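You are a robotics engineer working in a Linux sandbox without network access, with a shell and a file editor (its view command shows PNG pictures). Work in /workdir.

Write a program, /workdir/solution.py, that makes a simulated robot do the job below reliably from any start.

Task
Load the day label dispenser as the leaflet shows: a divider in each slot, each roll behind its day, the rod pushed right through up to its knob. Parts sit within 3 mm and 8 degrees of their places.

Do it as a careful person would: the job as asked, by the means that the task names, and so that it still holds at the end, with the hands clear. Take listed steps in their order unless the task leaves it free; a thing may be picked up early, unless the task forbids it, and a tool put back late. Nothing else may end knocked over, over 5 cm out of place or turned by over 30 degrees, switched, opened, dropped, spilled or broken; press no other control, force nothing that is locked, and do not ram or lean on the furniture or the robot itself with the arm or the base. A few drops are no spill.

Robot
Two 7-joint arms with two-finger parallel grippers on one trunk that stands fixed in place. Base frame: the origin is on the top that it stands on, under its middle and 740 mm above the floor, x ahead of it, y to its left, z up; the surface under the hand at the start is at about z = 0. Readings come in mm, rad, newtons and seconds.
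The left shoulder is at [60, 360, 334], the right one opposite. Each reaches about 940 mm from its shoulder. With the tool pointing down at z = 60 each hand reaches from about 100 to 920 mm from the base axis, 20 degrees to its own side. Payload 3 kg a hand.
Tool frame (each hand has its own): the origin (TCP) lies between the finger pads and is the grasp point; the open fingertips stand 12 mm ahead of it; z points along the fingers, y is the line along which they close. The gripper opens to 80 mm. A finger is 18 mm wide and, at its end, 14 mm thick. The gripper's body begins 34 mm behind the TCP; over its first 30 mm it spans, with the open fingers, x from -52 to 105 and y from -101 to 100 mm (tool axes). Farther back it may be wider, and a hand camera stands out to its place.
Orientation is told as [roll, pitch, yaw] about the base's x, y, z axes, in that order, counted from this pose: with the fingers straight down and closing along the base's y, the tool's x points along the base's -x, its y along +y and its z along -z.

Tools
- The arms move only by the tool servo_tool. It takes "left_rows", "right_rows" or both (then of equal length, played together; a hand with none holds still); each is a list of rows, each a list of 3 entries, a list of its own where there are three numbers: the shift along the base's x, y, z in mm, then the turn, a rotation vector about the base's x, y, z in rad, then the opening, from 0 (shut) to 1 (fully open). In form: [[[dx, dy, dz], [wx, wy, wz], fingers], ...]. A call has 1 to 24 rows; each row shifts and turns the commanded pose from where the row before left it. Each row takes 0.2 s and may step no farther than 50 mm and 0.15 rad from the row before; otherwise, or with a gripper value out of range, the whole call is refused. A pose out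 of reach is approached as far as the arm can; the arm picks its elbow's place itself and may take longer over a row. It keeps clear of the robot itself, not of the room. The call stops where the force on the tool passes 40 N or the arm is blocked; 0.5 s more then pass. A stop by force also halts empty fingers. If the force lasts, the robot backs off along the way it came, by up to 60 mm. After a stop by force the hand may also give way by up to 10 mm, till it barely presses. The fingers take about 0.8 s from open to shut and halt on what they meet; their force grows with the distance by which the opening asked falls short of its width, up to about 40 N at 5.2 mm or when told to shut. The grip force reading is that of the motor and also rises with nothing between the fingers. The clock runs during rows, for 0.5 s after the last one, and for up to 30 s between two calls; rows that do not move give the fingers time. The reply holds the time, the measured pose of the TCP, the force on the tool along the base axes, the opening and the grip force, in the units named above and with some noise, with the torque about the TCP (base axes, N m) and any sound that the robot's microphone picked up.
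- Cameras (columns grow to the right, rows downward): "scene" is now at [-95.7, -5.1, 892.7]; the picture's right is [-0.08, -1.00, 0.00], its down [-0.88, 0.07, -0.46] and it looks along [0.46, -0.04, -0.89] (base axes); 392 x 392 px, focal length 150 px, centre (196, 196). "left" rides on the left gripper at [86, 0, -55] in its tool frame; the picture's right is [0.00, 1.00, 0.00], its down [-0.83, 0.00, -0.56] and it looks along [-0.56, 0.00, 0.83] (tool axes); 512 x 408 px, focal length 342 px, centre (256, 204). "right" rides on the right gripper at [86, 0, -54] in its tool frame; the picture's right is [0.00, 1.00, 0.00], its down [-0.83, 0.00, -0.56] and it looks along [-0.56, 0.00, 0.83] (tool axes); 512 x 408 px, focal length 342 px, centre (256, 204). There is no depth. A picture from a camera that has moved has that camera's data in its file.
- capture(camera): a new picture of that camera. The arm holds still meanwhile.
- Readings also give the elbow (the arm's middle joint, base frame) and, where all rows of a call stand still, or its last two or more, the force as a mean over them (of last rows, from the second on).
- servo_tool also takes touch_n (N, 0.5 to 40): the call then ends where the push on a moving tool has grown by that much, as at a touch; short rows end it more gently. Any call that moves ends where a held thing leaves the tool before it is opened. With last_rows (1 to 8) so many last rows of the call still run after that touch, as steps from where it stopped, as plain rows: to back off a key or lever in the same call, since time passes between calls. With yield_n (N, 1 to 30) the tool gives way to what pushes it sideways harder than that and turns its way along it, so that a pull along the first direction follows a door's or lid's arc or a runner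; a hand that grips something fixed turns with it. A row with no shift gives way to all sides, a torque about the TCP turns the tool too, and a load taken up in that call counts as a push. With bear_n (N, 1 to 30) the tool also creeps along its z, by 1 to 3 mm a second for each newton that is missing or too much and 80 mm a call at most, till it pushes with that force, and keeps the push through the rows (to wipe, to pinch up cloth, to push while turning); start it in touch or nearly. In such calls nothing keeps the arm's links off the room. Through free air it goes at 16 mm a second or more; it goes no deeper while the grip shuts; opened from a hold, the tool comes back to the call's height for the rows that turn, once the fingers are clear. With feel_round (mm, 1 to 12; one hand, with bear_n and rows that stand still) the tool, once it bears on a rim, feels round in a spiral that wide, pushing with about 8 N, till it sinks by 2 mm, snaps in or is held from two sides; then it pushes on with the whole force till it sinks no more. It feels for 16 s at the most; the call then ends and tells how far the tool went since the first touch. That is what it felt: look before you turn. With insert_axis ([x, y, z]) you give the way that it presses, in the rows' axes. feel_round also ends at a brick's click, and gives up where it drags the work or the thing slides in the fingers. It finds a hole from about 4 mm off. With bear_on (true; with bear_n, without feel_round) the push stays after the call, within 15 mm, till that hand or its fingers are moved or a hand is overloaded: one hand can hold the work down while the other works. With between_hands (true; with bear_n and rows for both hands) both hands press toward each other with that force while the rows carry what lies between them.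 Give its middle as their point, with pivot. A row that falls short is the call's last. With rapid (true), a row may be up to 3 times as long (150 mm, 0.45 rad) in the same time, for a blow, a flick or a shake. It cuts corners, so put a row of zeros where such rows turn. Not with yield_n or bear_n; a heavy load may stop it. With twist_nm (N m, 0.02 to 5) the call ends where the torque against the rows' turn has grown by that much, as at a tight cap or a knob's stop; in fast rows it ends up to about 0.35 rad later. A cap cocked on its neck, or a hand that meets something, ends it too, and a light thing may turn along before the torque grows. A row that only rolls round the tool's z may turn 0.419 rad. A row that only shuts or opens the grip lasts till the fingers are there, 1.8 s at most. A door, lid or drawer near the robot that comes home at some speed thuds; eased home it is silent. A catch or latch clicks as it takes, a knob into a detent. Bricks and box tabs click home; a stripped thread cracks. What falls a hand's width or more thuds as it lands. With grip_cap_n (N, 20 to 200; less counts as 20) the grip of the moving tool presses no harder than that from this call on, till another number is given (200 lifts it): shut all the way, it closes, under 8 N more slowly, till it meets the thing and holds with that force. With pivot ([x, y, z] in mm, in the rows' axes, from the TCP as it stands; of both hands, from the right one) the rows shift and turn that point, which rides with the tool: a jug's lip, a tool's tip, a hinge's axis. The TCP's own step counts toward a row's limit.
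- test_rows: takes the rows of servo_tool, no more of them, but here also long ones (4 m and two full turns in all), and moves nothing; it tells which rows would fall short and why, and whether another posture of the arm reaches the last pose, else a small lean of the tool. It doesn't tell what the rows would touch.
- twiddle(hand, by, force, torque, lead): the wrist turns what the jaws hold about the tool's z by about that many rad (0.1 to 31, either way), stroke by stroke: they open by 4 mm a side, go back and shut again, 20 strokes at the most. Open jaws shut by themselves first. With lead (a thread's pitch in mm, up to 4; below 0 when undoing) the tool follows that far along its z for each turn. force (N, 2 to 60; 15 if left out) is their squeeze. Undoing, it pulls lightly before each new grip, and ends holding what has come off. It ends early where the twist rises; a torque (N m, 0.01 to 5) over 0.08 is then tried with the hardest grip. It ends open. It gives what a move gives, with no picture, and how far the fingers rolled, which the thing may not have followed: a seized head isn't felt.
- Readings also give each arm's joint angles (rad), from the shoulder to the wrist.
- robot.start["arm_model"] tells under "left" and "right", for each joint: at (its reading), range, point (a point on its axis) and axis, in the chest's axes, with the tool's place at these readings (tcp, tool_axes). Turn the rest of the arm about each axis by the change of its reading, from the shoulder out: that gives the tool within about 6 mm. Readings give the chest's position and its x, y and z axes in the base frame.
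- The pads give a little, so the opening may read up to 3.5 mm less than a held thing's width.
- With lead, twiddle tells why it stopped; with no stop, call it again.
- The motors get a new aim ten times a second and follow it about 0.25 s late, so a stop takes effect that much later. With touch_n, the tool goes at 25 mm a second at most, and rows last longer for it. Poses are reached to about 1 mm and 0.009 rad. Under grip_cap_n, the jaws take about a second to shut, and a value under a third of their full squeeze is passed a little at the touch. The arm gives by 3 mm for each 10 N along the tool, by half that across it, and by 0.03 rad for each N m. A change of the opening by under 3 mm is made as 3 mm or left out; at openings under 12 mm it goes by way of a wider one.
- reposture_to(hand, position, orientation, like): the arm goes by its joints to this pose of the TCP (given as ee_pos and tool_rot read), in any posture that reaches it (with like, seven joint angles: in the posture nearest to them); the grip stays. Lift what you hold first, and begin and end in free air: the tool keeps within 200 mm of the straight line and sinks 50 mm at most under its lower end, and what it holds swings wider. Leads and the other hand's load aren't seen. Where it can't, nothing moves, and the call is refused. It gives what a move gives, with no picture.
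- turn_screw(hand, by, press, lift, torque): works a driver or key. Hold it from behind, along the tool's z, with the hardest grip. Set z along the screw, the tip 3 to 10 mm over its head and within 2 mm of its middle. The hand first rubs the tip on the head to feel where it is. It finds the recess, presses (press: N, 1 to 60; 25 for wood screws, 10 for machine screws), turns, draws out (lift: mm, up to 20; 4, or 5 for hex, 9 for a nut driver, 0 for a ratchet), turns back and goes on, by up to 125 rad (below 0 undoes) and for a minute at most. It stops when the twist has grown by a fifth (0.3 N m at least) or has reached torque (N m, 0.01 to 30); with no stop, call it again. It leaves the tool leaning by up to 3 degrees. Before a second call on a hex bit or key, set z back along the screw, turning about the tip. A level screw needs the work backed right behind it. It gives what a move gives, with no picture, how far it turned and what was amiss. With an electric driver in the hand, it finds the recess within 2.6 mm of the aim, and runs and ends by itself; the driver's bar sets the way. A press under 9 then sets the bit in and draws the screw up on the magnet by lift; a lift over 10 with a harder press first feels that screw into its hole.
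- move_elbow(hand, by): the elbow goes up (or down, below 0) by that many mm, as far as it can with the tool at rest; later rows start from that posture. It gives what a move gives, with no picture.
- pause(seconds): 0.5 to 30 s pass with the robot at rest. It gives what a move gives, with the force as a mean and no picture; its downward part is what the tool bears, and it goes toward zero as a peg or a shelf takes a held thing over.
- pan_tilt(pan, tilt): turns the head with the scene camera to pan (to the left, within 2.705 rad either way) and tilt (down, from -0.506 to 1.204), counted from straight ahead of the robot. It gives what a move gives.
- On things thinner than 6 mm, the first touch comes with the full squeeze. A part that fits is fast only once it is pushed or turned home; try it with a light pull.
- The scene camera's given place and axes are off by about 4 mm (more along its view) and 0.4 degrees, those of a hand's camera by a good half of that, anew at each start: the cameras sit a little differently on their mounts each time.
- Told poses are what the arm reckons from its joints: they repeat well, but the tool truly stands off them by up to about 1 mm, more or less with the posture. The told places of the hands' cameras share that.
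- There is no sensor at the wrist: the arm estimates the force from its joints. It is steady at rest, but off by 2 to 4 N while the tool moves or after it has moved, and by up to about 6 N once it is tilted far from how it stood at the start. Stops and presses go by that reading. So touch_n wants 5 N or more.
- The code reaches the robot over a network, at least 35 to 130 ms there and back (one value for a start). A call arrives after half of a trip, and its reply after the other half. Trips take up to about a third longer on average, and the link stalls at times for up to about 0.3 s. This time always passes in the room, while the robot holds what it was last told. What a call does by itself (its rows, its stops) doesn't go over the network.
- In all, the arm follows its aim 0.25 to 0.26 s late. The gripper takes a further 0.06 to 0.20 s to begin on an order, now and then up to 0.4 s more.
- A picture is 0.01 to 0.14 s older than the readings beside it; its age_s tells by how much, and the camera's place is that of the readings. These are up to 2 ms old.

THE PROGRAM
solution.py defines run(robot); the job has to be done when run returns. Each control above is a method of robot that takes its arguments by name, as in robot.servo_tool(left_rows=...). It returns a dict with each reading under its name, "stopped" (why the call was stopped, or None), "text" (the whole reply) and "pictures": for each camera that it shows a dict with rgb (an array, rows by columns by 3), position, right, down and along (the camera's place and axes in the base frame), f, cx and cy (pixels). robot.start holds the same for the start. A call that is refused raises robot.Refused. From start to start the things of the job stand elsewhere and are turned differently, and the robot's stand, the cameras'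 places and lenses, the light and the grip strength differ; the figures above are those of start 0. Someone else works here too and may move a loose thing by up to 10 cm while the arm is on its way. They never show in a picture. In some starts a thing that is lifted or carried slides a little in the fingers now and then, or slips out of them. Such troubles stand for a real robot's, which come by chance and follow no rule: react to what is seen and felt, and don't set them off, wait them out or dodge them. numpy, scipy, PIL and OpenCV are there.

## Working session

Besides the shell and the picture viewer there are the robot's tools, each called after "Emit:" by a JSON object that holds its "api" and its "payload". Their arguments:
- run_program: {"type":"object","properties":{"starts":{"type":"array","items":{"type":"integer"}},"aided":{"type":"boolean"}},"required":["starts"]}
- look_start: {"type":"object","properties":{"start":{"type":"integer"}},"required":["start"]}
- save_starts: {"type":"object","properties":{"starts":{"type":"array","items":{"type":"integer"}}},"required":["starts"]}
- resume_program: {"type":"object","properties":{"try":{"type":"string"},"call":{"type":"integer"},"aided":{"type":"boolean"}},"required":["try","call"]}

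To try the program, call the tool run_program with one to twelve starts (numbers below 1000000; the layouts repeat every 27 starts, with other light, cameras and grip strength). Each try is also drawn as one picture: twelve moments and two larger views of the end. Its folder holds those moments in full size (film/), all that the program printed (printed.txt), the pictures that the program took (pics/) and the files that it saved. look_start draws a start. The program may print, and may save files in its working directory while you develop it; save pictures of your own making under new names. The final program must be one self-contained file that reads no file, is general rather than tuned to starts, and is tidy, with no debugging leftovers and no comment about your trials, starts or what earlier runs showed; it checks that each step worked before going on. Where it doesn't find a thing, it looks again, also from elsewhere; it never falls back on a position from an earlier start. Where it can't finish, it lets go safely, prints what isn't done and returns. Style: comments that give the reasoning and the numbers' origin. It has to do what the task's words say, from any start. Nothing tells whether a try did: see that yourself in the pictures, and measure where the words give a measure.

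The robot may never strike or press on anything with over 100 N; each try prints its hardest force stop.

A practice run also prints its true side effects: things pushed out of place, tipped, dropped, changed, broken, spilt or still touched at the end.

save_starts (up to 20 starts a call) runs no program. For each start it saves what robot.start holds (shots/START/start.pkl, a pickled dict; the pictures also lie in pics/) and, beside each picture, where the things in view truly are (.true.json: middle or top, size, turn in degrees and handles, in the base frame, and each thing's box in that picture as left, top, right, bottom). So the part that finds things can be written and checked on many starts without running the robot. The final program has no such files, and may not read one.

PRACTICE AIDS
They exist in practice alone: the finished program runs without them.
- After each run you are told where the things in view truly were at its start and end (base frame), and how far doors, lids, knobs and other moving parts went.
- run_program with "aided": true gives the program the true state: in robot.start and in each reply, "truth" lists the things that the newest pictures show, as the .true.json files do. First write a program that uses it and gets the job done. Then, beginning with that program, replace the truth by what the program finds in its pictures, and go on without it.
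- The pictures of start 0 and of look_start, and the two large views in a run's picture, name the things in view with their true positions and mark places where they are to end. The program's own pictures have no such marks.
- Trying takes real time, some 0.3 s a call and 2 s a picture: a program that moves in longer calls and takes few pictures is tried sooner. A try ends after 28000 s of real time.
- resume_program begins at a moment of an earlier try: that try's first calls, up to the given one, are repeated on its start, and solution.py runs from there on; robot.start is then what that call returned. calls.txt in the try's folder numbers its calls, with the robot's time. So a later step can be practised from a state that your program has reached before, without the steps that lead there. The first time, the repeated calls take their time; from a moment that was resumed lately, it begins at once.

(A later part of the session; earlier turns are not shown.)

```bash
cd /workdir; cat dev/p3_job.py
```

```text
# ---------------------------------------------------------------- grips
class Grip:
    """A way to hold a part: the tool's pose in the part's frame, the width held and the opening to come with.

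    The pads may meet the part at a slant; it then tips to line up with them as they shut.
    """

    def __init__(self, kind, pose, width, opening, cost, slant=0.0):
        self.kind, self.pose, self.width, self.opening, self.cost = kind, pose, width, opening, cost
        self.tipping = pose @ Pose(R=turn(X * slant)) @ pose.inverse()


END_ON = np.c_[-Z, X, -Y]  # the fingers along a part's axis, the camera on the side of its foot

# By its faces a divider is held between hole and top, and a roll on the wall between core and rim.
# By its tread a roll can be set right down in its bay. A part that lies flat can only be taken
# end-on, and the other hand then takes it over by its faces.
DIVIDER_GRIPS = [Grip("faces", tool((0, 0, 12), LEAN), 3, 16, 0), Grip("faces", tool((0, 0, 12), 0.3), 3, 16, 0),
                 Grip("faces", tool((0, 0, 12), 0.0), 3, 16, 1),
                 *(Grip("end-on", Pose((0, 8, -28), END_ON @ turn(Y * lean)), 2 * DIVIDER_HALF, OPEN, 4 + 3 * abs(lean))
                   for lean in (0.0, 0.3, -0.3))]


def odd_grips():
    """For a fallen divider that offers none of those: any grip that holds, only to lay it where there is room."""
    centre, points = np.array([0, 0, -13.0]), np.linspace(DIVIDER[:, None], DIVIDER, 40).reshape(-1, 3)
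    for spin in np.radians(np.arange(0, 360, 15)):
        frame = Pose(centre, turn(Y * spin) @ END_ON)
        across, along, _ = frame.inverse()(points).T
        for aside in (0, -11, 11, -22, 22):
            # The edges that the pads meet there, and 3 to either side: it would slip out of too steep a wedge.
            spans = [along[np.abs(across - aside - shift) < 6] for shift in (0, -3, 3)]
            width, wedge = np.ptp(spans[0]), abs(np.ptp(spans[1]) - np.ptp(spans[2])) / 6
            if width < 73 and wedge < 0.7:
                line = frame @ Pose((aside, spans[0].min() + width / 2, 0))
                for lean in np.arange(-4, 5) * 0.35:
                    yield Grip("odd", line @ Pose(R=turn(Y * lean)) @ Pose(-8 * Z), width, OPEN,
                               10 + abs(aside) / 11 + 2 * wedge + max(width - 66, 0) / 4 + 1.5 * abs(lean))
        yield Grip("odd", Pose(centre, turn(Y * spin)) @ tool((0, 0, 21)), 3, 16, 10)


ODD_GRIPS = list(odd_grips())
ROLL_GRIPS = [*(Grip("faces", tool((0, 0, 24)), 2 * ROLL_HALF, 42, 4 * abs(slant), slant)
                for slant in (0, 0.18, -0.18)),  # a slant takes the wrist 38 farther from its shoulder
              Grip("tread", tool((0, 0, 5), 0.0, np.pi / 2), 2 * ROLL_RADIUS, 68, 1.5),
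              Grip("tread", tool((0, 0, 0), 0.35, np.pi / 2) @ Pose((0, 0, -6)), 2 * ROLL_RADIUS, 68, 2.5),
              *(Grip("end-on", Pose((0, 9, 0), END_ON @ turn(Y * lean)), 2 * ROLL_RADIUS, 68, 4 + 3 * lean)
                for lean in (0.0, 0.3))]
SPARE_PLACE = np.array([-125.0, 0, 0])  # in front of the dispenser, where the counter is free and both hands reach
ROD_GAP = 18.0  # between the rod's tip and the wall while it is lined up
# To pass its own arm's foot along the rod's line, the hand rolls outward. At the last of these the low end
# of its palm is 5 over the dividers' holders, and it gets past a line that is ROD_ROOM from the foot's axis.
ROD_ROLLS, ROD_ROOM = (0.0, 0.2, 0.35, 0.45, 0.53), 172.0


def grips_on(part, pose, odd):
    """(grip, the part's pose as that grip has it) for all grips from above, the handiest first."""
    if part.spins > 1:
        top = unit(Z + 0.001 * X - pose.R[:, 1] * (pose.R[:, 1] @ (Z + 0.001 * X)))
        pose = Pose(pose.p, np.c_[np.cross(pose.R[:, 1], top), pose.R[:, 1], top])
    turned = [pose @ Pose(R=turn(Y * spin)) for spin in np.arange(part.spins) * 2 * np.pi / part.spins]
    grips = ROLL_GRIPS if part.spins > 1 else DIVIDER_GRIPS + ODD_GRIPS * odd
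    options = [(grip, alike @ grip.tipping) for grip in grips
               for alike in turned + [each @ FLIP for each in turned] if (alike @ grip.pose).R[2, 2] < -0.55]
    usual = tool((0, 0, 0), LEAN)
    return sorted(options, key=lambda o: o[0].cost + np.linalg.norm(spin_between(o[1] @ o[0].pose, usual)))


def way_out(pose):
    """The steepest way up on which open fingers slide past what is between them."""
    closing = pose.R[:, 1]
    return unit(Z - closing * closing[2])


def bite(rod, rim, distance):
    """How far the fingertips get past the rod's axis at this distance from its tip."""
    point = rod((0, -distance, 0))
    # The open fingers span 27 each way, and the tray's rim reaches 8 in from its outline.
    return point[2] - (TRAY_RIM if np.any(np.linalg.norm((rim - point)[:, :2], axis=1) < 35) else 1.5)


# ---------------------------------------------------------------- the job
class Job:
    def __init__(self, robot):
        readings = dict(robot.start)
        self.robot = robot
        self.hands = self.left, self.right = [Hand(robot, name, readings) for name in ("left", "right")]
        self.hand = self.right  # the one that is at work
        self.dispenser, self.leaflet = None, skin(LEAFLET)
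        self.divider, self.rolls = Divider(), [Roll(day) for day in range(7)]
        self.slots, self.bays, self.rod_home = [False] * 6, [False] * 7, False
        self.in_doubt = False  # something went wrong, so a part may be anywhere
        self.failed_grips, self.holders = [], []

    # ---- getting about and finding the dispenser

    def other(self, hand):
        return self.left if hand is self.right else self.right

    def park(self, hand):
        # To get at a fallen part the other hand may have to come far over to this side.
        place = tool((400, (550 if self.in_doubt else 470) * hand.side, 300), 0.45)
        if np.linalg.norm(hand.aim.p - place.p) > 5:
            try:
                hand.rise(150)
                hand.go(place)
            except Stuck:
                hand.unwind()
                hand.go(place)

    def use(self, hand):
        """Makes room for this hand. If its fingers didn't show well at the start, it calibrates its camera now."""
        self.park(self.other(hand))
        self.hand = hand
        for x in (320, 260, 390):
            if hand.mount is None:
                hand.open(OPEN)
                hand.mount = find_mount(hand.look_from(hand.eye_at((x, (x - 200) * hand.side, 430), 0.45)), hand.lens)
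        if hand.mount is None:
            raise Trouble(f"the {hand.name} camera could not be calibrated")
        return hand

    def survey(self, ys):
        """Pictures from high up, each of about 340 x 640 of the counter: its middle strip first, then near and far."""
        for x, z, pitch, aside in ((320, 430, 0.45, 0), (300, 400, 0.75, 60),
                                   (400, 400, 0.35, -60), (280, 380, 0.4, -90)):
            for y in ys:
                hand = self.hand
                if hand.held is None and abs(y) > 150:
                    hand = self.use(self.left if y > 0 else self.right)
                hand.rise(150)
                place = hand.eye_at((x, y + aside, z), pitch)
                if hand.reaches(place):
                    yield hand.look_from(place)

    def seek_dispenser(self):
        for view in self.survey((-60, 140, -140)):
            found = find_dispenser(view)
            if found is not None:
                self.dispenser = upright(found.p * (1, 1, 0), found.yaw)
                return
        raise Trouble("the dispenser is nowhere to be seen")

    def sight_dispenser(self, view):
        """Measures the dispenser anew. Its height is left free, which takes up what is wrong in the arm's own pose."""
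        pose, share = fit([view], label_shape, self.dispenser, (5, 5, 5, 0, 0, 0.1))
        if share < 0.7:
            pose = find_dispenser(view)
        if pose is not None:
            self.dispenser = view.dispenser = pose
        log("dispenser", pose, share)
        return pose is not None

    def hover(self, hand, place):
        """Brings the hand to place(), which hangs on where the dispenser is, and gives a picture from there."""
        for tries_left in (3, 2, 1, 0):
            view = hand.look_from(place())
            if self.sight_dispenser(view):
                if np.linalg.norm(place().p - hand.aim.p) < 10:
                    return view
            elif tries_left:
                self.seek_dispenser()
            elif self.in_doubt:  # it has just been found from above, so a fallen part hides its patches here
                view.dispenser = self.dispenser
                return view
        raise Trouble("the dispenser doesn't stay in sight")

    def look_down(self, y):
        """A close picture of the dispenser from over this place on the rod's line."""
        hand = self.hand
        return self.hover(hand, lambda: hand.eye_at(self.dispenser((-8, y, 215)), LEAN, self.dispenser.yaw))

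    def align(self, views):
        """Makes pictures agree on where the dispenser is, which takes out the arm's own errors between them."""
        for view in views:
            view.camera = self.dispenser @ view.dispenser.inverse() @ view.camera
            view.dispenser = self.dispenser
        return views

    def slot(self, k):
        return self.dispenser @ Pose((0, (2.5 - k) * PITCH, DIVIDER_SEAT))

    def bay(self, day):
        return self.dispenser @ Pose((0, (3 - day) * PITCH, ROLL_SEAT))

    def on_dispenser(self, point):
        return over(self.dispenser, point)

    def loaded(self):
        """(part, pose) of all that is in its place."""
        return ([(self.divider, self.slot(k)) for k in range(6) if self.slots[k]]
                + [(roll, self.bay(roll.day)) for roll in self.rolls if self.bays[roll.day]])

    # ---- taking dividers and rolls

    def obstacles(self, loose=()):
        """Points on what a hand could hit: leaflet, empty holders, dispenser, its load and the given loose parts."""
        return np.concatenate([self.leaflet] + self.holders + [self.dispenser(skin(piece)) for piece in DISPENSER]
                              + [pose(skin(part.corners)) for part, pose in self.loaded() + list(loose)])

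    def neighbours(self, views, part, place):
        """(part, pose) of the loose dividers and rolls in the views, but for the given part at its place."""
        found = []
        for other in [self.divider] * (not all(self.slots)) + [roll for roll in self.rolls if not self.bays[roll.day]]:
            seen = [(miss, pose) for view in views for miss, pose, _ in other.find(view)
                    if miss < 2.5 and not self.on_dispenser(pose.p)
                    and np.linalg.norm(view.at_height(view.project(pose.p), place[2]) - place) > 20]
            seen.sort(key=lambda match: match[0])
            # There is one roll of each day; a second match is a shadow or a holder.
            found += [(other, pose) for _, pose in (seen if other is self.divider else seen[:other is not part])]
        return found

    def has_failed(self, at, alike=0.98):
        """Whether the fingers have missed at this place before, closing along much the same line."""
        return any(np.linalg.norm(at.p - failed.p) < 15 and abs(at.R[:, 1] @ failed.R[:, 1]) >= alike
                   for _, failed in self.failed_grips)

    def without_load(self, view):
        """Blacks out the seated dividers, so that they don't merge with one that has fallen among them."""
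        view.dispenser = self.dispenser if self.in_doubt else None
        for k in np.flatnonzero(self.slots):
            view.grey[silhouette(view, self.slot(k)(DIVIDER))] = 0
        return view

    def inspect(self, hand, part, near):
        """The pose of the part near a point (None if there is none), and the two close pictures that tell it."""
        hand.rise()
        # Two views in line with the edge of a tray or the dispenser could both take it for a fallen divider's.
        aside = np.array([35 * self.in_doubt, 45, 0])
        for pitch in (LEAN, 0.9, 0.25, 0.0):
            eyes = [hand.eye_on(np.r_[near[:2], 30], 205, pitch).shifted(side * aside) for side in (1, -1)]
            if all(clearance(eye, OPEN, self.leaflet) > 15 for eye in eyes) and hand.reaches(*eyes):
                try:
                    views = [self.without_load(hand.look_from(eye)) for eye in eyes]
                except Stuck:
                    continue
                pose, share = part.measure(views, near)
                log("inspect", part.name, pose, share)
                if pose is None or not -8 < pose(part.corners)[:, 2].min() < 60:
                    return None, views
                # A slot or bay hides up to a third of a part. Stray edges give two thirds of a divider seen edge-on.
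                fallen = part is self.divider and abs(pose.R[1, 1]) < 0.8
                return pose if share > (0.7 if fallen else 0.5 if self.on_dispenser(pose.p) else 0.58) else None, views
        return None, []

    def sightings(self, view, part, strict):
        """Where the part may be in a picture from high up, in the order in which to go for it."""
        # At first only clear matches count, and only those seen from above, where neighbours don't overlap.
        most, aside = (3.0, 150) if strict else (4.5, 400)
        found = []
        for miss, pose, hull in part.find(self.without_load(view)):
            # What has fallen on the dispenser is in the way. It is dark, so anything light there is worth a look.
            if self.in_doubt and self.on_dispenser(pose.p):
                light = part is self.divider and np.mean(view.grey[filled(view, hull)] > 140) > 0.3
                if miss < most or light and self.dispenser.inverse()(pose.p)[0] > -36:  # behind the days' white print
                    found.append((miss - 100, pose))
            elif miss < most and abs(pose.p[1] - view.camera.p[1]) < aside and pose.p[0] < LEAFLET[0, 0]:
                # What stands is in the way of what lies. The nearest goes first, so none is carried over the rest.
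                lying = part is self.divider and pose.R[2, 2] < 0.5
                found.append((miss + 10 * lying + 0.03 * np.clip(abs(pose.p[1] - self.dispenser.p[1]), 190, 320), pose))
        return [pose.p for _, pose in sorted(found, key=lambda match: match[0])]

    def fetch(self, part, home):
        """Finds a part that isn't in its place yet and takes it. home is how far left of the dispenser its tray is."""
        visited, awkward = [], []
        zones = (0, home, -home) if self.in_doubt else (home, 0, -home)
        for count, view in enumerate(self.survey([self.dispenser.p[1] + zone for zone in zones])):
            for near in self.sightings(view, part, strict=count < len(zones)):
                if any(np.linalg.norm(near - place) < 15 for place in visited):
                    continue
                visited.append(near)
                aside = near[1] - self.dispenser.p[1]
< truncated lines 275-580 >
...penser by a few degrees where the rod's line runs too near the right arm's foot."""
        def at(pull, up=0.0):  # the fingertips on the back of its Monday end; on the sloping front they would wedge
            return self.dispenser @ tool((58 - pull, 112, 22 + up), LEAN)

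        for _ in range(4):
            way = self.dispenser(np.linspace((0, -WALL - 20, 0), (0, -WALL - 190, 0), 18))
            short = ROD_ROOM - np.linalg.norm((way - self.right.shoulder)[:, :2], axis=1).min()
            log("room", short)
            if short < 0:
                return
            hand = self.use(self.left)
            hand.rise(150)
            self.look_down(40)
            hand.opening = 0
            hand.go(at(-10, 130), at(-10, 45))
            if hand.feel(at(-10)) < 3:
                hand.feel(at(min(short + 18, 35)), 20, tries=1)  # the line comes out by two thirds of that
            hand.go(at(-10), at(-10, 130), step=20)
            hand.opening = OPEN
            self.look_down(40)
        raise Trouble("the dispenser stands too near for the rod")

    def rod_grips(self, hand, rod, rim, distances, slants):
        """(grip, approach) for the grips on the shaft that are clear and in reach, the shallow ones last.

        distances count from the tip; a slant is a lean away from the shoulder and one along the rod.
        """
        obstacles = self.obstacles()
        distances = sorted(distances, key=lambda distance: -min(bite(rod, rim, distance), 7))
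        for distance, (lean, pitch), sense in itertools.product(distances, slants, (1, -1)):
            at = rod @ tool((0, -distance, 0), pitch, sense * np.pi / 2)
            at = Pose(at.p, turn(np.cross(Z, unit(at.p - hand.shoulder)) * lean) @ at.R)
            at = at.shifted(Z * max(2.0, 13.5 - at.p[2]))  # the fingertips, 12 farther down, are not to scrape
            approach = [hand.above(at.shifted(Z * 30)), at.shifted(Z * 30)]
            if not self.has_failed(at, 0.0) and clearance(at, 26, obstacles) > 0 and hand.reaches(*approach, at):
                yield Grip("shaft", rod.inverse() @ at, 2 * SHAFT_RADIUS, 26, 0), approach

    def lifting_rod(self, hand, at, rod):
        """The way up for a hand that holds the rod. If its tip is in the wall's hole, it is drawn out first."""
        tip = self.dispenser.inverse()(rod.p)
        caught = max(tip[1] + WALL + 15, 0) if self.on_dispenser(rod.p) and 35 < tip[2] < 56 else 0
        drawn = at.shifted(-rod.R[:, 1] * caught)
        return [drawn, drawn.shifted(Z * 30), hand.above(drawn)]

    def take_rod(self, hand, rod, rim):
        """Picks the rod up and lines it up with the holes. Gives the wrist's roll there; None if the arm can't."""
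        # It has to be fed in past its centre of mass, 141 from the tip, before it can be let go.
        distances = [distance for distance in (172, 195, 218, 241) if bite(rod, rim, distance) > 3]
        log("rod bite", np.array([bite(rod, rim, d) for d in (172, 195, 218, 241)]), len(rim))
        for grip, approach in self.rod_grips(hand, rod, rim, distances, ((0.0, 0), (0.1, 0), (0.2, 0))):
            at = rod @ grip.pose
            lift = self.lifting_rod(hand, at, rod)
            for roll in ROD_ROLLS:
                # The line passes close to the shoulder; tested 6 nearer still, it leaves room for later corrections.
                feed = [(self.rod_line(inside, roll) @ grip.pose).shifted(-X * 6)
                        for inside in np.linspace(-ROD_GAP, -grip.pose.p[1] - 20, 6)]
                # It is swung round where its tip stays short of the leaflet.
                place = np.array([365, feed[0].p[1] - 20, 125])
                carry = [Pose(place, at.R), Pose(place, feed[0].R), Pose((feed[0].p + place) / 2, feed[0].R),
                         feed[0].shifted(X * 6)]
                if clearance(feed[0], 0, self.leaflet) > 3 and hand.reaches(*approach, at, *lift, *carry, *feed):
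                    log("rod plan", grip.pose, roll)
                    self.pick_up(hand, grip, rod, approach, 7)
                    hand.go(*lift[:2], step=10)
                    hand.go(lift[2], *carry, step=30)
                    return roll
        return None

    def shift_rod(self, hand, rod, rim):
        """Takes a rod that lies badly by any part of its shaft, and lays it where there is room."""
        slants = ((0, 0.0), (0, 0.5), (0, -0.5), (0, 0.8), (0, -0.8))
        for grip, approach in self.rod_grips(hand, rod, rim, (141, 115, 165, 90, 190, 65, 215, 40, 240), slants):
            log("rod shift", grip.pose)
            self.pick_up(hand, grip, rod, approach, 9)
            self.set_down(hand)
            self.failed_grips = []
            return
        self.failed_grips = []
        raise Trouble("the rod lies out of reach")

    def watch_rod(self, eye, pitches):
        """A picture of the Sunday end by the free hand, from as near as the other arm leaves it room."""
        for pitch, (distance, roll) in itertools.product(pitches, ((270, -0.4), (320, -0.5), (370, -0.6))):
            def place():
                return eye.eye_on(self.dispenser((-15, -90, 40)), distance, pitch, self.dispenser.yaw, roll)
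            if eye.reaches(place().shifted(-Y * 30), place()):  # with room to spare, as the other hand will come nearer
                return self.hover(eye, place)
        raise Trouble("the free hand can't get a view of the rod")

    def sight_rod(self, hand):
        """Measures the held rod against the dispenser with the other hand's camera, from above and from the front."""
        eye, reach = self.other(hand), -hand.grip.pose.p[1]
        views = self.align([self.watch_rod(eye, pitches) for pitches in ((LEAN, 0.7), (-0.1, 0.05, 0.2, 0.35))])
        expected = hand.pose @ hand.held
        rod = rod_pose(expected((0, -SHAFT, 0)), expected.p)
        # It may have slid or tipped far between the pads; across them it is off only by the arms' own errors.
        slide = unit(np.cross(rod.R[:, 1], hand.pose.R[:, 1]))
        near, far, across = grid((12, 2), (40, 1), (4, 1)).T[:, :, None]
        starts, ends = (point + amount * slide + across * hand.pose.R[:, 1]
                        for point, amount in ((rod((0, -reach, 0)), near), (rod.p, far)))
        best, _ = best_shaft(views, starts, ends)
        along = unit(ends[best] - starts[best])
        guess = rod_pose(starts[best] - along * (SHAFT - reach), starts[best] + along * reach)
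        seen, share = fit(views, rod_shape, guess, (3, 1, 3, 0.02, 0, 0.02), (3, 2, 2))
        log("held rod", rod.inverse() @ guess, rod.inverse() @ seen, share)
        if share < 0.45:
            raise Trouble("the held rod doesn't show")
        hand.held = hand.pose.inverse() @ seen @ rod.inverse() @ expected

    def feed_rod(self, hand, roll):
        """Feeds the held rod in until the fingers are 20 from the wall, and lets go."""
        def at(inside):
            return hand.holding_at(self.rod_line(inside, roll))

        eye = self.other(hand)
        self.sight_rod(hand)
        for _ in range(4):
            hand.go(at(-ROD_GAP), rest=1)
            self.sight_rod(hand)
            hand.go(at(-8), step=10)
            # The dispenser slides at about the force that counts as a touch, so see that it stayed put.
            before, left = self.dispenser, hand.feel(at(14), 8, tries=2)
            seen = self.sight_dispenser(eye.look())
            moved = np.linalg.norm((self.dispenser.p - before.p)[:2])
            log("rod in", left, moved)
            self.park(eye)
            if left < 4 and seen and moved < 3:
                hand.feel(at(-hand.grip.pose.p[1] - 20), 8)
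                log("rod fed", self.dispenser.inverse()((hand.pose @ hand.held).p)[1] + WALL)
                if self.dispenser.inverse()((hand.pose @ hand.held).p)[1] + WALL > 145:
                    hand.open(22)
                    hand.go(hand.aim @ Pose((0, 0, -35)), step=20)
                    return
            if not hand.play([at(-ROD_GAP)], 10):
                hand.open(22)  # to lift it now would lift the dispenser
                break
            roll = max(roll, min(roll + 0.15, 0.35))  # in case it was the arm's reach that ended the feed
        raise Trouble("the rod doesn't go in")

    def knob_gap(self):
        """How far the knob stands off the Sunday wall; None if it isn't on the line of the holes."""
        def look(x, pitch):
            return self.hover(hand, lambda: hand.eye_at(self.dispenser((x, -110, 280)), pitch, self.dispenser.yaw))

        hand = self.use(self.right)
        hand.rise(150)
        views = self.align([look(-50, 0.4), look(20, 0.65)])
        into = self.dispenser.inverse()
        for hulls in itertools.product(*map(knob_blobs, views)):
            x, y, z = into(meeting_point(views, [middle(hull) for hull in hulls]))
            # The wall may hide its inner end. Of its outer end the rounded upper edge shows, 10 over its axis.
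            ends = [into(view.at_height(hull, HOLE + 10))[:, 1].min() for view, hull in zip(views, hulls)]
            if abs(x) < 6 and abs(z - HOLE) < 12 and -WALL - 130 < y < -WALL and np.ptp(ends) < 4:
                log("knob", -WALL - KNOB - np.array(ends), x, y, z)
                return -WALL - KNOB - np.mean(ends)
        return None

    def push_rod(self, gap):
        """Pushes on the knob's end with the side of the shut fingers, which are 18 wide."""
        hand = self.right

        def behind(distance, back=0.0):
            return self.dispenser @ tool((0, -WALL - KNOB - 9 - distance, HOLE), 0.0, np.pi / 2, roll) @ Pose(-Z * back)

        for roll in ROD_ROLLS:
            way = [hand.above(behind(gap + 12, 45)), behind(gap + 12, 45), behind(gap + 12)]
            if hand.reaches(*way, *(behind(distance).shifted(-X * 6) for distance in np.linspace(gap + 12, 0, 5))):
                break
        else:
            raise Trouble("the knob is out of reach")
        hand.opening = 0
        hand.go(*way[:2], step=30)
        if hand.feel(way[2]) < 5:
            hand.feel(behind(-2), 8)  # less than it takes to slide the dispenser
            log("rod pushed", roll)
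        back = hand.aim.shifted(-self.dispenser.R[:, 1] * 10)
        hand.go(back, back @ Pose(-Z * 60), step=20)

    def load_rod(self):
        gap = self.knob_gap() if self.in_doubt else None
        if gap is None:
            self.make_room()
            hand = self.use(self.right)
            rod, rim = self.locate_rod(hand)
            roll = self.take_rod(hand, rod, rim)
            if roll is None:
                self.shift_rod(hand, rod, rim)
                raise Trouble("the rod had to be laid elsewhere first")
            self.feed_rod(hand, roll)
            gap = self.knob_gap()
        for _ in range(3):
            if gap is None or gap < 1.5:
                break
            self.push_rod(gap)
            gap = self.knob_gap()
        if gap is None or gap >= 1.5:
            raise Trouble("the rod isn't home")
        self.rod_home = True

    # ---- the whole job

    def set_down(self, hand):
        """Lowers what the hand holds until it rests, and lets go: the rod beside the dispenser, the rest before it."""
        if hand.grip.kind == "shaft":
            rod = hand.aim @ hand.held
            way = self.lifting_rod(hand, hand.aim, rod)
            if not hand.play(way[:1], 10):
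                return hand.open(hand.grip.opening)  # it is stuck: to lift it would lift the dispenser
            hand.go(*way[1:], step=20)
            # Across the tray's rims, behind its holders, the fingers have room on both sides of it.
            places = [hand.holding_at(upright((412, self.dispenser.p[1] - 310, TRAVEL), yaw) @ Pose(Y * 141))
                      for yaw in (0.0, np.pi, rod.yaw)]
            in_reach = (place for place in places if hand.reaches(place, place.shifted(Z * -115)))
            hand.play([next(in_reach, places[-1])], 30)
        else:
            hand.rise()
            # A divider held by its faces is set down aslant: standing, it would hardly show against the counter.
            slant = tool((0, 0, 0), LEAN, 0.0, 0.25).R if hand.grip.width == Divider.thickness else hand.aim.R
            hand.play([Pose(self.dispenser(SPARE_PLACE + Z * TRAVEL), slant)], 30)
        hand.feel(Pose(hand.aim.p * (1, 1, 0), hand.aim.R), 6, tries=3)
        hand.open(hand.grip.opening)

    def recover(self, let_go, stuck):
        """Gets the hands up and free after trouble. A divider or roll may stay in the hand for another try."""
        hand, any_trouble = self.hand, contextlib.suppress(Trouble, self.robot.Refused)
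        with any_trouble:
            self.park(self.other(hand))
        with any_trouble:
            if hand.held is not None and (let_go or hand.grip.kind not in ("faces", "tread")):
                self.set_down(hand)
        with any_trouble:
            hand.rise()
        with any_trouble:
            if stuck and hand.held is None:
                self.park(hand)
                hand.unwind()

    def attempt(self, step, *arguments):
        """Runs a step, and again after any trouble; it then begins by looking at how things stand."""
        patience = 18
        while patience > 0:
            try:
                step(*arguments)
                self.in_doubt, self.failed_grips = False, []
                return
            except (Trouble, self.robot.Refused) as trouble:
                print(f"Trouble: {trouble}.")
                log("TROUBLE", trouble)
                self.in_doubt = True
                bumped = isinstance(trouble, Bumped)
                patience -= 6 if bumped else 1  # what is in the way shouldn't be hit over and over
                self.recover(bumped or patience <= 0 or patience % 3 == 0, isinstance(trouble, Stuck))
        raise Trouble("a step failed time after time")

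    def do(self):
        for hand in self.hands:
            self.attempt(hand.rise, 350)  # over the leaflet, beside which they start
        for hand in self.hands:
            self.attempt(self.use, hand)
        self.attempt(self.seek_dispenser)
        while not all(self.slots):
            self.attempt(self.load_divider)
        for roll in self.rolls:
            if not self.bays[roll.day]:
                self.attempt(self.load_roll, roll)
        self.attempt(self.load_rod)
        self.attempt(self.settle_rolls)

    def undone(self):
        return ([f"divider {k + 1}" for k in range(6) if not self.slots[k]]
                + [roll.name for roll in self.rolls if not self.bays[roll.day]] + ["rod"] * (not self.rod_home))


def run(robot):
    job = Job(robot)
    try:
        job.do()
        print("The dispenser is loaded.")
    except Trouble as trouble:
        print(f"Giving up: {trouble}. Not in place: {', '.join(job.undone()) or 'a roll may be off centre'}.")
    for hand in job.hands:
        with contextlib.suppress(Trouble, robot.Refused):
            job.park(hand)
```

```bash
cd /workdir; sed -n 272,585p dev/p3_job.py
```

```text
                    continue
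                visited.append(near)
                aside = near[1] - self.dispenser.p[1]
                first = self.hand if abs(aside) < 130 else self.left if aside > 0 else self.right
                for hand, odd in ((first, False), (self.other(first), True), (first, True)):
                    pose, close = self.inspect(self.use(hand), part, near)
                    if pose is not None and all(np.linalg.norm(pose.p - seat.p) > 6 for _, seat in self.loaded()):
                        obstacles = self.obstacles(self.neighbours([view] + close, part, pose.p))
                        if self.take(hand, part, pose, np.r_[obstacles, black_tray_rim(view, self.dispenser)], odd):
                            return
                        awkward.append(pose.p)
                    elif not awkward or np.linalg.norm(awkward[-1] - near) > 50:  # else it is there, but shows badly
                        break
            if awkward and (self.on_dispenser(awkward[0]) or count >= len(zones) - 1):
                self.failed_grips = []
                raise Trouble(f"no hand can get at the {part.name}")
        raise Trouble(f"the {part.name} is nowhere to be seen")

    def take(self, hand, part, pose, obstacles, odd):
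        """Grips the part in the handiest way that is clear and in reach, and lifts it. False if there is none."""
        obstacles = obstacles[np.linalg.norm(obstacles - pose.p, axis=1) < 200]
        failures = [kind for kind, at in self.failed_grips if np.linalg.norm(at.p - pose.p) < 40]
        for low, high in ((3, np.inf), (-1, 3)):  # a tight way is still worth a try, as the hand goes by feel
            for grip, alike in sorted(grips_on(part, pose, odd), key=lambda option: failures.count(option[0].kind)):
                at = alike @ grip.pose
                out = way_out(at)
                gap = min(clearance(at.shifted(out * back), grip.opening, obstacles) for back in (0, 15, 35))
                approach = [hand.above(at.shifted(out * 55)), at.shifted(out * 55)]
                if not self.in_doubt:  # among fallen parts the hand goes by feel from higher up
                    approach.append(at.shifted(out * 32))
                if low < gap <= high and not self.has_failed(at) and hand.reaches(*approach, at):
                    log("take", hand.name, grip.kind, at, gap)
                    # Over a flat part the fingertips are sent into the counter, so they are bound to stop short.
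                    slack = 4.8 if grip.opening == OPEN else 7.5 if grip.kind == "end-on" else 3
                    self.pick_up(hand, grip, alike, approach, slack)
                    if part is self.divider and pose.R[2, 2] > 0.99 and not self.on_dispenser(pose.p):
                        self.holders.append(pose(skin(HOLDER)))
                    hand.go(at.shifted(out * 20), step=8)  # slowly out of its holder
                    hand.go(*approach[1::-1], step=30)
                    if grip.kind == "end-on":
                        self.hand_over(hand, part)
                    elif grip.kind == "odd":
                        raise Trouble("the divider has to be laid elsewhere first")
                    return True
        return False

    def pick_up(self, hand, grip, pose, approach, slack):
        """slack is how far short the fingers may come down on something and still be deep enough."""
        at = pose @ grip.pose
        self.failed_grips.append((grip.kind, at))  # until it has worked
        hand.grip, hand.opening = grip, grip.opening
        hand.go(*approach, step=30)
        if grip.opening == OPEN:
            # A flat divider's edges are met with the fingertips on the counter: softly, and then not pressing on it.
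            hand.feel(at.shifted(way_out(at) * 8))
            left = hand.feel(at, 8, step=1.5)
            hand.go(hand.aim.shifted(Z * max(hand.pose.p[2] - hand.aim.p[2] - 0.3, 0)))
        else:
            left = hand.feel(at)
        log("felt", left)
        if left > slack or not hand.grasp(pose, grip.width):
            hand.open(grip.opening)
            hand.go(*approach[::-1], step=30)
            raise Trouble("the fingers missed the part")
        self.failed_grips.pop()

    def sight_held(self, hand, view, shape, spread):
        """Measures how the part sits in the fingers, where it may have slid by some mm."""
        expected = view.tool @ hand.held
        part, share = fit([view], shape, expected, spread, (8, 5, 3, 2, 2), np.inf)
        if spread[2]:  # else a slide doesn't show, and a wider search could only go astray
            start = search(view, shape, expected, grid((2.4, 0.6), (1, 0.5), (2.4, 0.3)) * spread[:3], np.inf)
            slid = fit([view], shape, start, spread, (8, 5, 3, 2, 2), np.inf)
            part, share = slid if slid[1] > share + 0.12 else (part, share)
        log("held", expected.inverse() @ part, share)
        if share > 0.45:
            hand.held = view.tool.inverse() @ part

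    def hand_over(self, giver, part):
        """Passes a part that is held end-on to the other hand. They meet as a V, at right angles to each other."""
        taker = self.other(giver)
        grip = DIVIDER_GRIPS[0] if part is self.divider else ROLL_GRIPS[0]
        giver.rise(175)
        view = giver.look_from(tool((360, 0, 175), -np.pi / 4, -giver.side * np.pi / 2))
        self.sight_held(giver, view, part.shape, (1, 2, 4, 0.01, 0.02 * (part.spins == 1), 0.02))
        pose = giver.pose @ giver.held
        pose = pose if pose.R[0, 0] > 0 else pose @ FLIP  # the taker's camera toward the robot
        taker.open(OPEN)
        view = taker.look_from((pose @ grip.pose).shifted(pose.R[:, 2] * 60))
        # It may have tipped between the giver's pads, which shows only from here.
        starts = [giver.pose @ Pose(R=turn(Y * tip)) @ giver.pose.inverse() @ pose for tip in np.arange(-3, 4) * 0.12]
        seen, share = max((fit([view], part.shape, start, (2, 3, 0, 0.03, 0, 0.03), (8, 5, 3, 2, 2), np.inf)
                           for start in starts), key=lambda result: result[1])
        log("hand over", pose.inverse() @ seen, share)
        pose = seen if share > 0.4 else pose
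        at = pose @ grip.pose
        taker.opening = grip.width + 14
        taker.go(at.shifted(pose.R[:, 2] * 30), step=10)
        if taker.feel(at) > 3 or not taker.grasp(pose, grip.width):
            taker.open(grip.opening)
            taker.go(at.shifted(pose.R[:, 2] * 60))
            raise Trouble("the other hand missed the part")
        taker.grip, self.hand = grip, taker
        giver.open(OPEN)
        giver.go(giver.aim @ Pose((0, 0, -60)), step=20)
        self.use(taker)

    # ---- dividers

    def insert_divider(self, hand, k):
        depth = SLOT_RIM + DIVIDER_FOOT - DIVIDER_SEAT

        def at(lift, back=0.0, aside=0.0, tip=0.0):
            """The tool pose with the divider's lower front corner this far from its seat, tipped about that corner."""
            corner = np.array([-DIVIDER_HALF, 0, -DIVIDER_FOOT])
            return hand.holding_at(self.slot(k) @ Pose(corner + (back, aside, lift), turn(-Y * tip)) @ Pose(-corner))

        def aim_from(lift):
            self.sight_held(hand, self.hover(hand, lambda: at(lift)), divider_shape, (2, 2, 0, 0, 0, 0.02))

        aim_from(depth + 60)  # its foot passes 20 over the end wall and the other dividers
        for attempt, aside in enumerate((0, 0, 0.9, -0.9, 0, 1.8, -1.8)):
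            hand.go(at(depth + 20), step=20)
            if attempt:
                aim_from(depth + 20)
                # Corner first: it finds the slot with room to spare, and the slot's end then lines the divider up.
                hand.go(at(depth + 9, 2.5, aside, 0.14))
                if hand.feel(at(depth - 6, 2.5, aside, 0.14)) > 3:
                    continue
                hand.play([at(depth - 6, -1.2, aside, tip) for tip in (0.14, 0.07, 0.0)], 2.0)
            left = hand.feel(at(-1.5, -0.3 * bool(attempt), aside), slack=3)
            log("divider in", k, attempt, left)
            if left < depth - 6:  # well past the rim; it stops short by as much as it has slid down in the fingers
                hand.open(16)
                hand.go(hand.aim.shifted(Z * 30), step=15)
                return
            # The camera sees it edge-on and can't tell such a slide, but the touch on the rim does.
            if left > depth + 5:
                hand.held = hand.held @ Pose(-Z * (left - depth - 2))
        raise Trouble("the divider doesn't go into its slot")

    def regrip_divider(self, hand):
        """Stands the held divider on the counter, which squares it, and grips it afresh. It can't fall meanwhile."""
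        pose = self.dispenser @ Pose(SPARE_PLACE + Z * DIVIDER_FOOT)
        at = pose @ hand.grip.pose
        hand.go(hand.above(at), at.shifted(Z * 30), step=30)
        hand.feel(at.shifted(-Z * 2), 6)
        hand.open(12)
        hand.go(at, step=5)
        if not hand.grasp(pose, hand.grip.width):
            raise Trouble("the fingers missed the divider")
        hand.rise()

    def check_slots(self, slots):
        """Notes which of these slots hold a divider. Seen from both sides, its lean can't pass for its height."""
        first, last = ((2.5 - k) * PITCH for k in (slots[0], slots[-1]))
        ys = np.linspace(min(first + 70, 140), max(last - 70, -110), 2 + len(slots) // 3)
        views = self.align([self.look_down(y) for y in ys])
        for k in slots:
            near = [view for view, y in zip(views, ys) if abs(y - (2.5 - k) * PITCH) < 110]
            pose, share = fit(near, seated_divider_shape, self.slot(k), (2, 1, 4, 0.03, 0.03, 0), (6, 4, 3, 2))
            off = self.slot(k).inverse() @ pose
            log("slot", k, off, share)
            # Light against the dark dispenser, its top blurs outward and reads 1.5 high.
            self.slots[k] = share > 0.45 and np.linalg.norm(off.p - 1.5 * Z) < 2.0

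    def load_divider(self):
        """Fills the first empty slot."""
        if self.hand.held is not None:
            self.regrip_divider(self.hand)
        elif self.in_doubt:
            self.check_slots([k for k in range(6) if not self.slots[k]])
        if not all(self.slots):
            if self.hand.held is None:
                self.fetch(self.divider, -260)
            k = self.slots.index(False)
            self.insert_divider(self.hand, k)
            self.check_slots([k])
            if not self.slots[k]:
                raise Trouble("the divider doesn't sit in its slot")

    # ---- rolls

    def insert_roll(self, hand, roll):
        by_faces = hand.grip.kind == "faces"
        side = FLIP if not by_faces and hand is self.left else Pose()  # across the bay, the camera is outward

        def at(lift):
            return hand.holding_at(self.bay(roll.day) @ Pose(Z * lift, turn(Y * pitch)) @ side)

        # It stood on a flat when it was taken. Set down on one again, it stays where it is put.
        for pitch in np.arange(3) * 2 * np.pi / ROLL_FLATS if by_faces else (0.0, 0.12):
            if hand.reaches(at(72), at(10)):
                break
        view = self.hover(hand, lambda: at(72))  # it passes 20 over the other rolls
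        self.sight_held(hand, view, roll.shape, (2, 2, 5, 0, 0, 0) if by_faces else (1, 3, 4, 0.05, 0, 0))
        if by_faces and roll.times_turned < 3 and roll.upside_down(view, view.tool @ hand.held):
            self.turn_round(hand, roll)
        hand.go(at(56))
        # On its faces the fingers are wider than the bay, so they stop just over the dividers and it drops the rest.
        low = at(0).shifted(Z * (86.5 + self.dispenser.p[2] - at(0).p[2])) if by_faces else at(0)
        left = hand.feel(low)
        log("roll in", roll.day, pitch, left)
        if left > (10 if by_faces else 20):
            raise Trouble("the roll doesn't go into its bay")
        hand.open(hand.grip.width + 8)
        hand.go(hand.aim.shifted(Z * (20 if by_faces else 45)), step=15)

    def turn_round(self, hand, roll):
        """Stands the held roll the other way round before the dispenser, to be fetched anew, if the wrist can."""
        roll.times_turned += 1
        high, low = (self.dispenser @ tool(SPARE_PLACE + Z * z, 0.0, np.pi) for z in (TRAVEL, 2 * ROLL_RADIUS - 10))
        if hand.reaches(high, low):
            hand.go(high, low.shifted(Z * 35), step=30)
            hand.feel(low, 6, tries=3)
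            hand.open(hand.grip.opening)
            raise Trouble(f"the {roll.name} had to be turned round, as its print was upside down")

    def check_bay(self, roll):
        """Notes whether the roll is in its bay, and gives its pose in the bay's frame."""
        view = self.look_down((3 - roll.day) * PITCH)
        pose, share = fit([view], roll.shape, self.bay(roll.day), (3, 3, 0, 0, 0, 0.1), (6, 3, 2))
        off = self.bay(roll.day).inverse() @ pose
        tread = cv2.convexHull(view.project(pose(roll.corners * (1, 0.8, 1))).astype(np.float32))[:, 0]
        self.bays[roll.day] = share > 0.4 and np.linalg.norm(off.p) < 5 and roll.fills(view, tread)
        back = tread_middle(view, self.bay(roll.day))
        log("bay", roll.day, off, share, back, self.bays[roll.day])
        off.p[0] = off.p[0] if back is None else back
        return off

    def centre_roll(self, roll, off, beyond):
        """A roll has some 2.5 of play each way. Pushed, it would roll back, so it is lifted by its tread and moved."""
        def at(shift):
            return self.bay(roll.day) @ Pose(shift) @ tool((0, 0, 5), 0.0, -hand.side * np.pi / 2)

        for hand in (self.hand, self.other(self.hand)):
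            if self.use(hand).reaches(at(Z * 70), at(Z * 0)):
                break
        lies, goal = off.p * (1, 1, 0), -beyond * off.p[0] * X
        hand.opening = 66
        self.hover(hand, lambda: at(Z * 70))  # the arm's errors hang on its posture, so it looks in this one
        hand.go(at(lies + Z * 35))
        if hand.feel(at(lies)) < 3:
            hand.open(2 * ROLL_RADIUS - 3)  # half the full squeeze, which kicks it less as it is let go
            hand.play([at(lies + Z), at(goal + Z), at(goal), at(goal)], 2.0)
            hand.open(62)
        hand.go(at(Z * 45), step=15)
        hand.rise()

    def load_roll(self, roll):
        if self.hand.held is None and self.in_doubt:
            self.check_bay(roll)
        if not self.bays[roll.day]:
            if self.hand.held is None:
                self.fetch(roll, 290)
            self.insert_roll(self.hand, roll)
            self.check_bay(roll)
            if not self.bays[roll.day]:
                raise Trouble("the roll doesn't sit in its bay")

    def settle_rolls(self):
        """Comes last, as a roll creeps on for a while after it is let go, and again when the dispenser is nudged."""
        self.use(self.left).rise(150)
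        for roll in self.rolls:
            # One that keeps going back to the same side is set down beyond the middle, by this share of its offset.
            for beyond in (0.0, 0.4, 0.8, None):
                off = self.check_bay(roll)
                if not self.bays[roll.day]:
                    raise Trouble(f"the {roll.name} doesn't show in its bay")
                if np.linalg.norm(off.p[:2]) < 1.8 and abs(off.yaw) < 0.08 or beyond is None:
                    break
                self.centre_roll(roll, off, beyond)

    # ---- the rod

    def locate_rod(self, hand):
        """The rod's pose, and points on the rim of its tray."""
        yaws = np.radians(np.arange(0, 360, 0.5))
        for view in self.survey([self.dispenser.p[1] + zone for zone in (-330, 0)]):
            guesses = [rod_from_knob([view], view.at_height(middle(hull), 18), yaws, 0.0) for hull in knob_blobs(view)]
            for rod, score in sorted(guesses, key=lambda guess: -guess[1])[:2]:
                log("rod guess", rod, score)
                if score < 3.5 or self.on_dispenser(rod((0, -SHAFT - KNOB / 2, 0))):
                    continue
                # Two pictures from either side of it give its height and slope.
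                centre = rod((0, -SHAFT * 0.6, 0)) * (1, 1, 0)
                places = [hand.eye_at(centre + side * rod.R[:, 0] + Z * 420, 0.45) for side in (-70, 70)]
                if not self.use(hand).reaches(*places):
                    places = [hand.eye_at(centre + (60, side, 400), 0.6) for side in (-70, 70)]
                views = [hand.look_from(place) for place in places]
                knob = rod((0, -SHAFT, 0))
                pixels = [min(map(middle, knob_blobs(each)), default=None,
                              key=lambda pixel: np.linalg.norm(pixel - each.project(knob))) for each in views]
                if any(pixel is None for pixel in pixels):
                    continue
                nearby, tilts = rod.yaw + np.radians(np.arange(-12, 12, 0.3)), np.radians(np.arange(-25, 25, 0.6))
                rod, score = rod_from_knob(views, meeting_point(views, pixels), nearby, tilts)
                rod, share = fit(views, rod_shape, rod, (3, 3, 3, 0.02, 0, 0.02), (3, 2, 2))
                log("rod", rod, score, share)
                if share > 0.45 and score > 3.5:
                    return rod_pose(rod((0, -SHAFT, 0)), rod.p), black_tray_rim(view, self.dispenser)
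        raise Trouble("the rod is nowhere to be seen")

    def rod_line(self, inside, roll):
        """The rod's pose with its tip this far inside the Sunday wall, rolled about itself."""
        return self.dispenser @ Pose((0, inside - WALL, HOLE), turn(Y * roll))

    def make_room(self):
        """Turns the dispenser by a few degrees where the rod's line runs too near the right arm's foot."""
        def at(pull, up=0.0):  # the fingertips on the back of its Monday end; on the sloping front they would wedge
            return self.dispenser @ tool((58 - pull, 112, 22 + up), LEAN)

        for _ in range(4):
            way = self.dispenser(np.linspace((0, -WALL - 20, 0), (0, -WALL - 190, 0), 18))
```

```bash
cd /workdir; ls runs/058_start75/pics | sed -n '1,200p' | tr '\n' ' ' | cut -c1-1500; echo; ls runs/058_start59/pics | grep -E "^3[5-8]" | tr '\n' ' '; cat dev/show.py | head -30; grep -n "" runs/058_start59/printed.txt | head -20 | cut -c1-200
```

```text
000_left.json 000_left.png 000_right.json 000_right.png 000_scene.json 000_scene.png 007_right.json 007_right.png 011_right.json 011_right.png 014_right.json 014_right.png 016_right.json 016_right.png 027_right.json 027_right.png 035_right.json 035_right.png 038_right.json 038_right.png 042_right.json 042_right.png 046_right.json 046_right.png 048_right.json 048_right.png 058_right.json 058_right.png 065_right.json 065_right.png 076_right.json 076_right.png 079_right.json 079_right.png 083_right.json 083_right.png 087_right.json 087_right.png 089_right.json 089_right.png 099_right.json 099_right.png 107_right.json 107_right.png 110_right.json 110_right.png 114_right.json 114_right.png 118_right.json 118_right.png 120_right.json 120_right.png 130_right.json 130_right.png 138_right.json 138_right.png 140_right.json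 140_right.png 144_right.json 144_right.png 148_right.json 148_right.png 150_right.json 150_right.png 159_right.json 159_right.png 167_right.json 167_right.png 169_right.json 169_right.png 174_right.json 174_right.png 177_right.json 177_right.png 179_right.json 179_right.png 188_right.json 188_right.png 196_right.json 196_right.png 198_right.json 198_right.png 204_left.json 204_left.png 207_left.json 207_left.png 209_left.json 209_left.png 219_left.json 219_left.png 225_left.json 225_left.png 230_left.json 230_left.png 233_left.json 233_left.png 235_left.json 235_left.png 245_left.json 245_left.png 251_left.json 251_left.png 256_left.json 256_left.png 259_left.json 25

358_left.json 358_left.png 365_left.json 365_left.png 369_left.json 369_left.png 372_left.json 372_left.png 374_left.json 374_left.png 384_left.json 384_left.png import sys,pickle,numpy as np
from dbg import sheet
ims=[]
for f in sys.argv[2:]:
    d=pickle.load(open(f,'rb')); ims.append(d['pic']['rgb'][::-1,::-1])
sheet(ims,int(sys.argv[1]))
```

```bash
cd /workdir; ls runs/058_start75/v4[0-4]*.pkl | tr '\n' ' '; cd dev; grep -n "def sheet" -A14 dbg.py; python show.py 3 ../runs/058_start75/v{408,419,422,428,434,440}.pkl
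```

```text
runs/058_start75/v401.pkl runs/058_start75/v403.pkl runs/058_start75/v405.pkl runs/058_start75/v408.pkl runs/058_start75/v417.pkl runs/058_start75/v419.pkl runs/058_start75/v422.pkl runs/058_start75/v426.pkl runs/058_start75/v428.pkl runs/058_start75/v432.pkl runs/058_start75/v434.pkl runs/058_start75/v438.pkl runs/058_start75/v440.pkl runs/058_start75/v444.pkl runs/058_start75/v446.pkl runs/058_start75/v448.pkl 17:def sheet(ims,cols,out='/tmp/a.png'):
18-    h=max(i.shape[0] for i in ims);w=max(i.shape[1] for i in ims)
19-    W=np.zeros((h*((len(ims)+cols-1)//cols),w*cols,3),np.uint8)
20-    for k,i in enumerate(ims): W[k//cols*h:k//cols*h+i.shape[0],k%cols*w:k%cols*w+i.shape[1]]=i
21-    Image.fromarray(W).save(out)
22-import pickle
23-def loadv(f,mod,mount=None):
24-    d=pickle.load(open(f,'rb')); v=mod.View(d['pic'],mod.Pose(*d['mount']) if mount is None else mount); v.tool=mod.Pose(*d['tool']); v.d=d
25-    v.held=None if d['held'] is None else mod.Pose(*d['held'])
26-    return v
```

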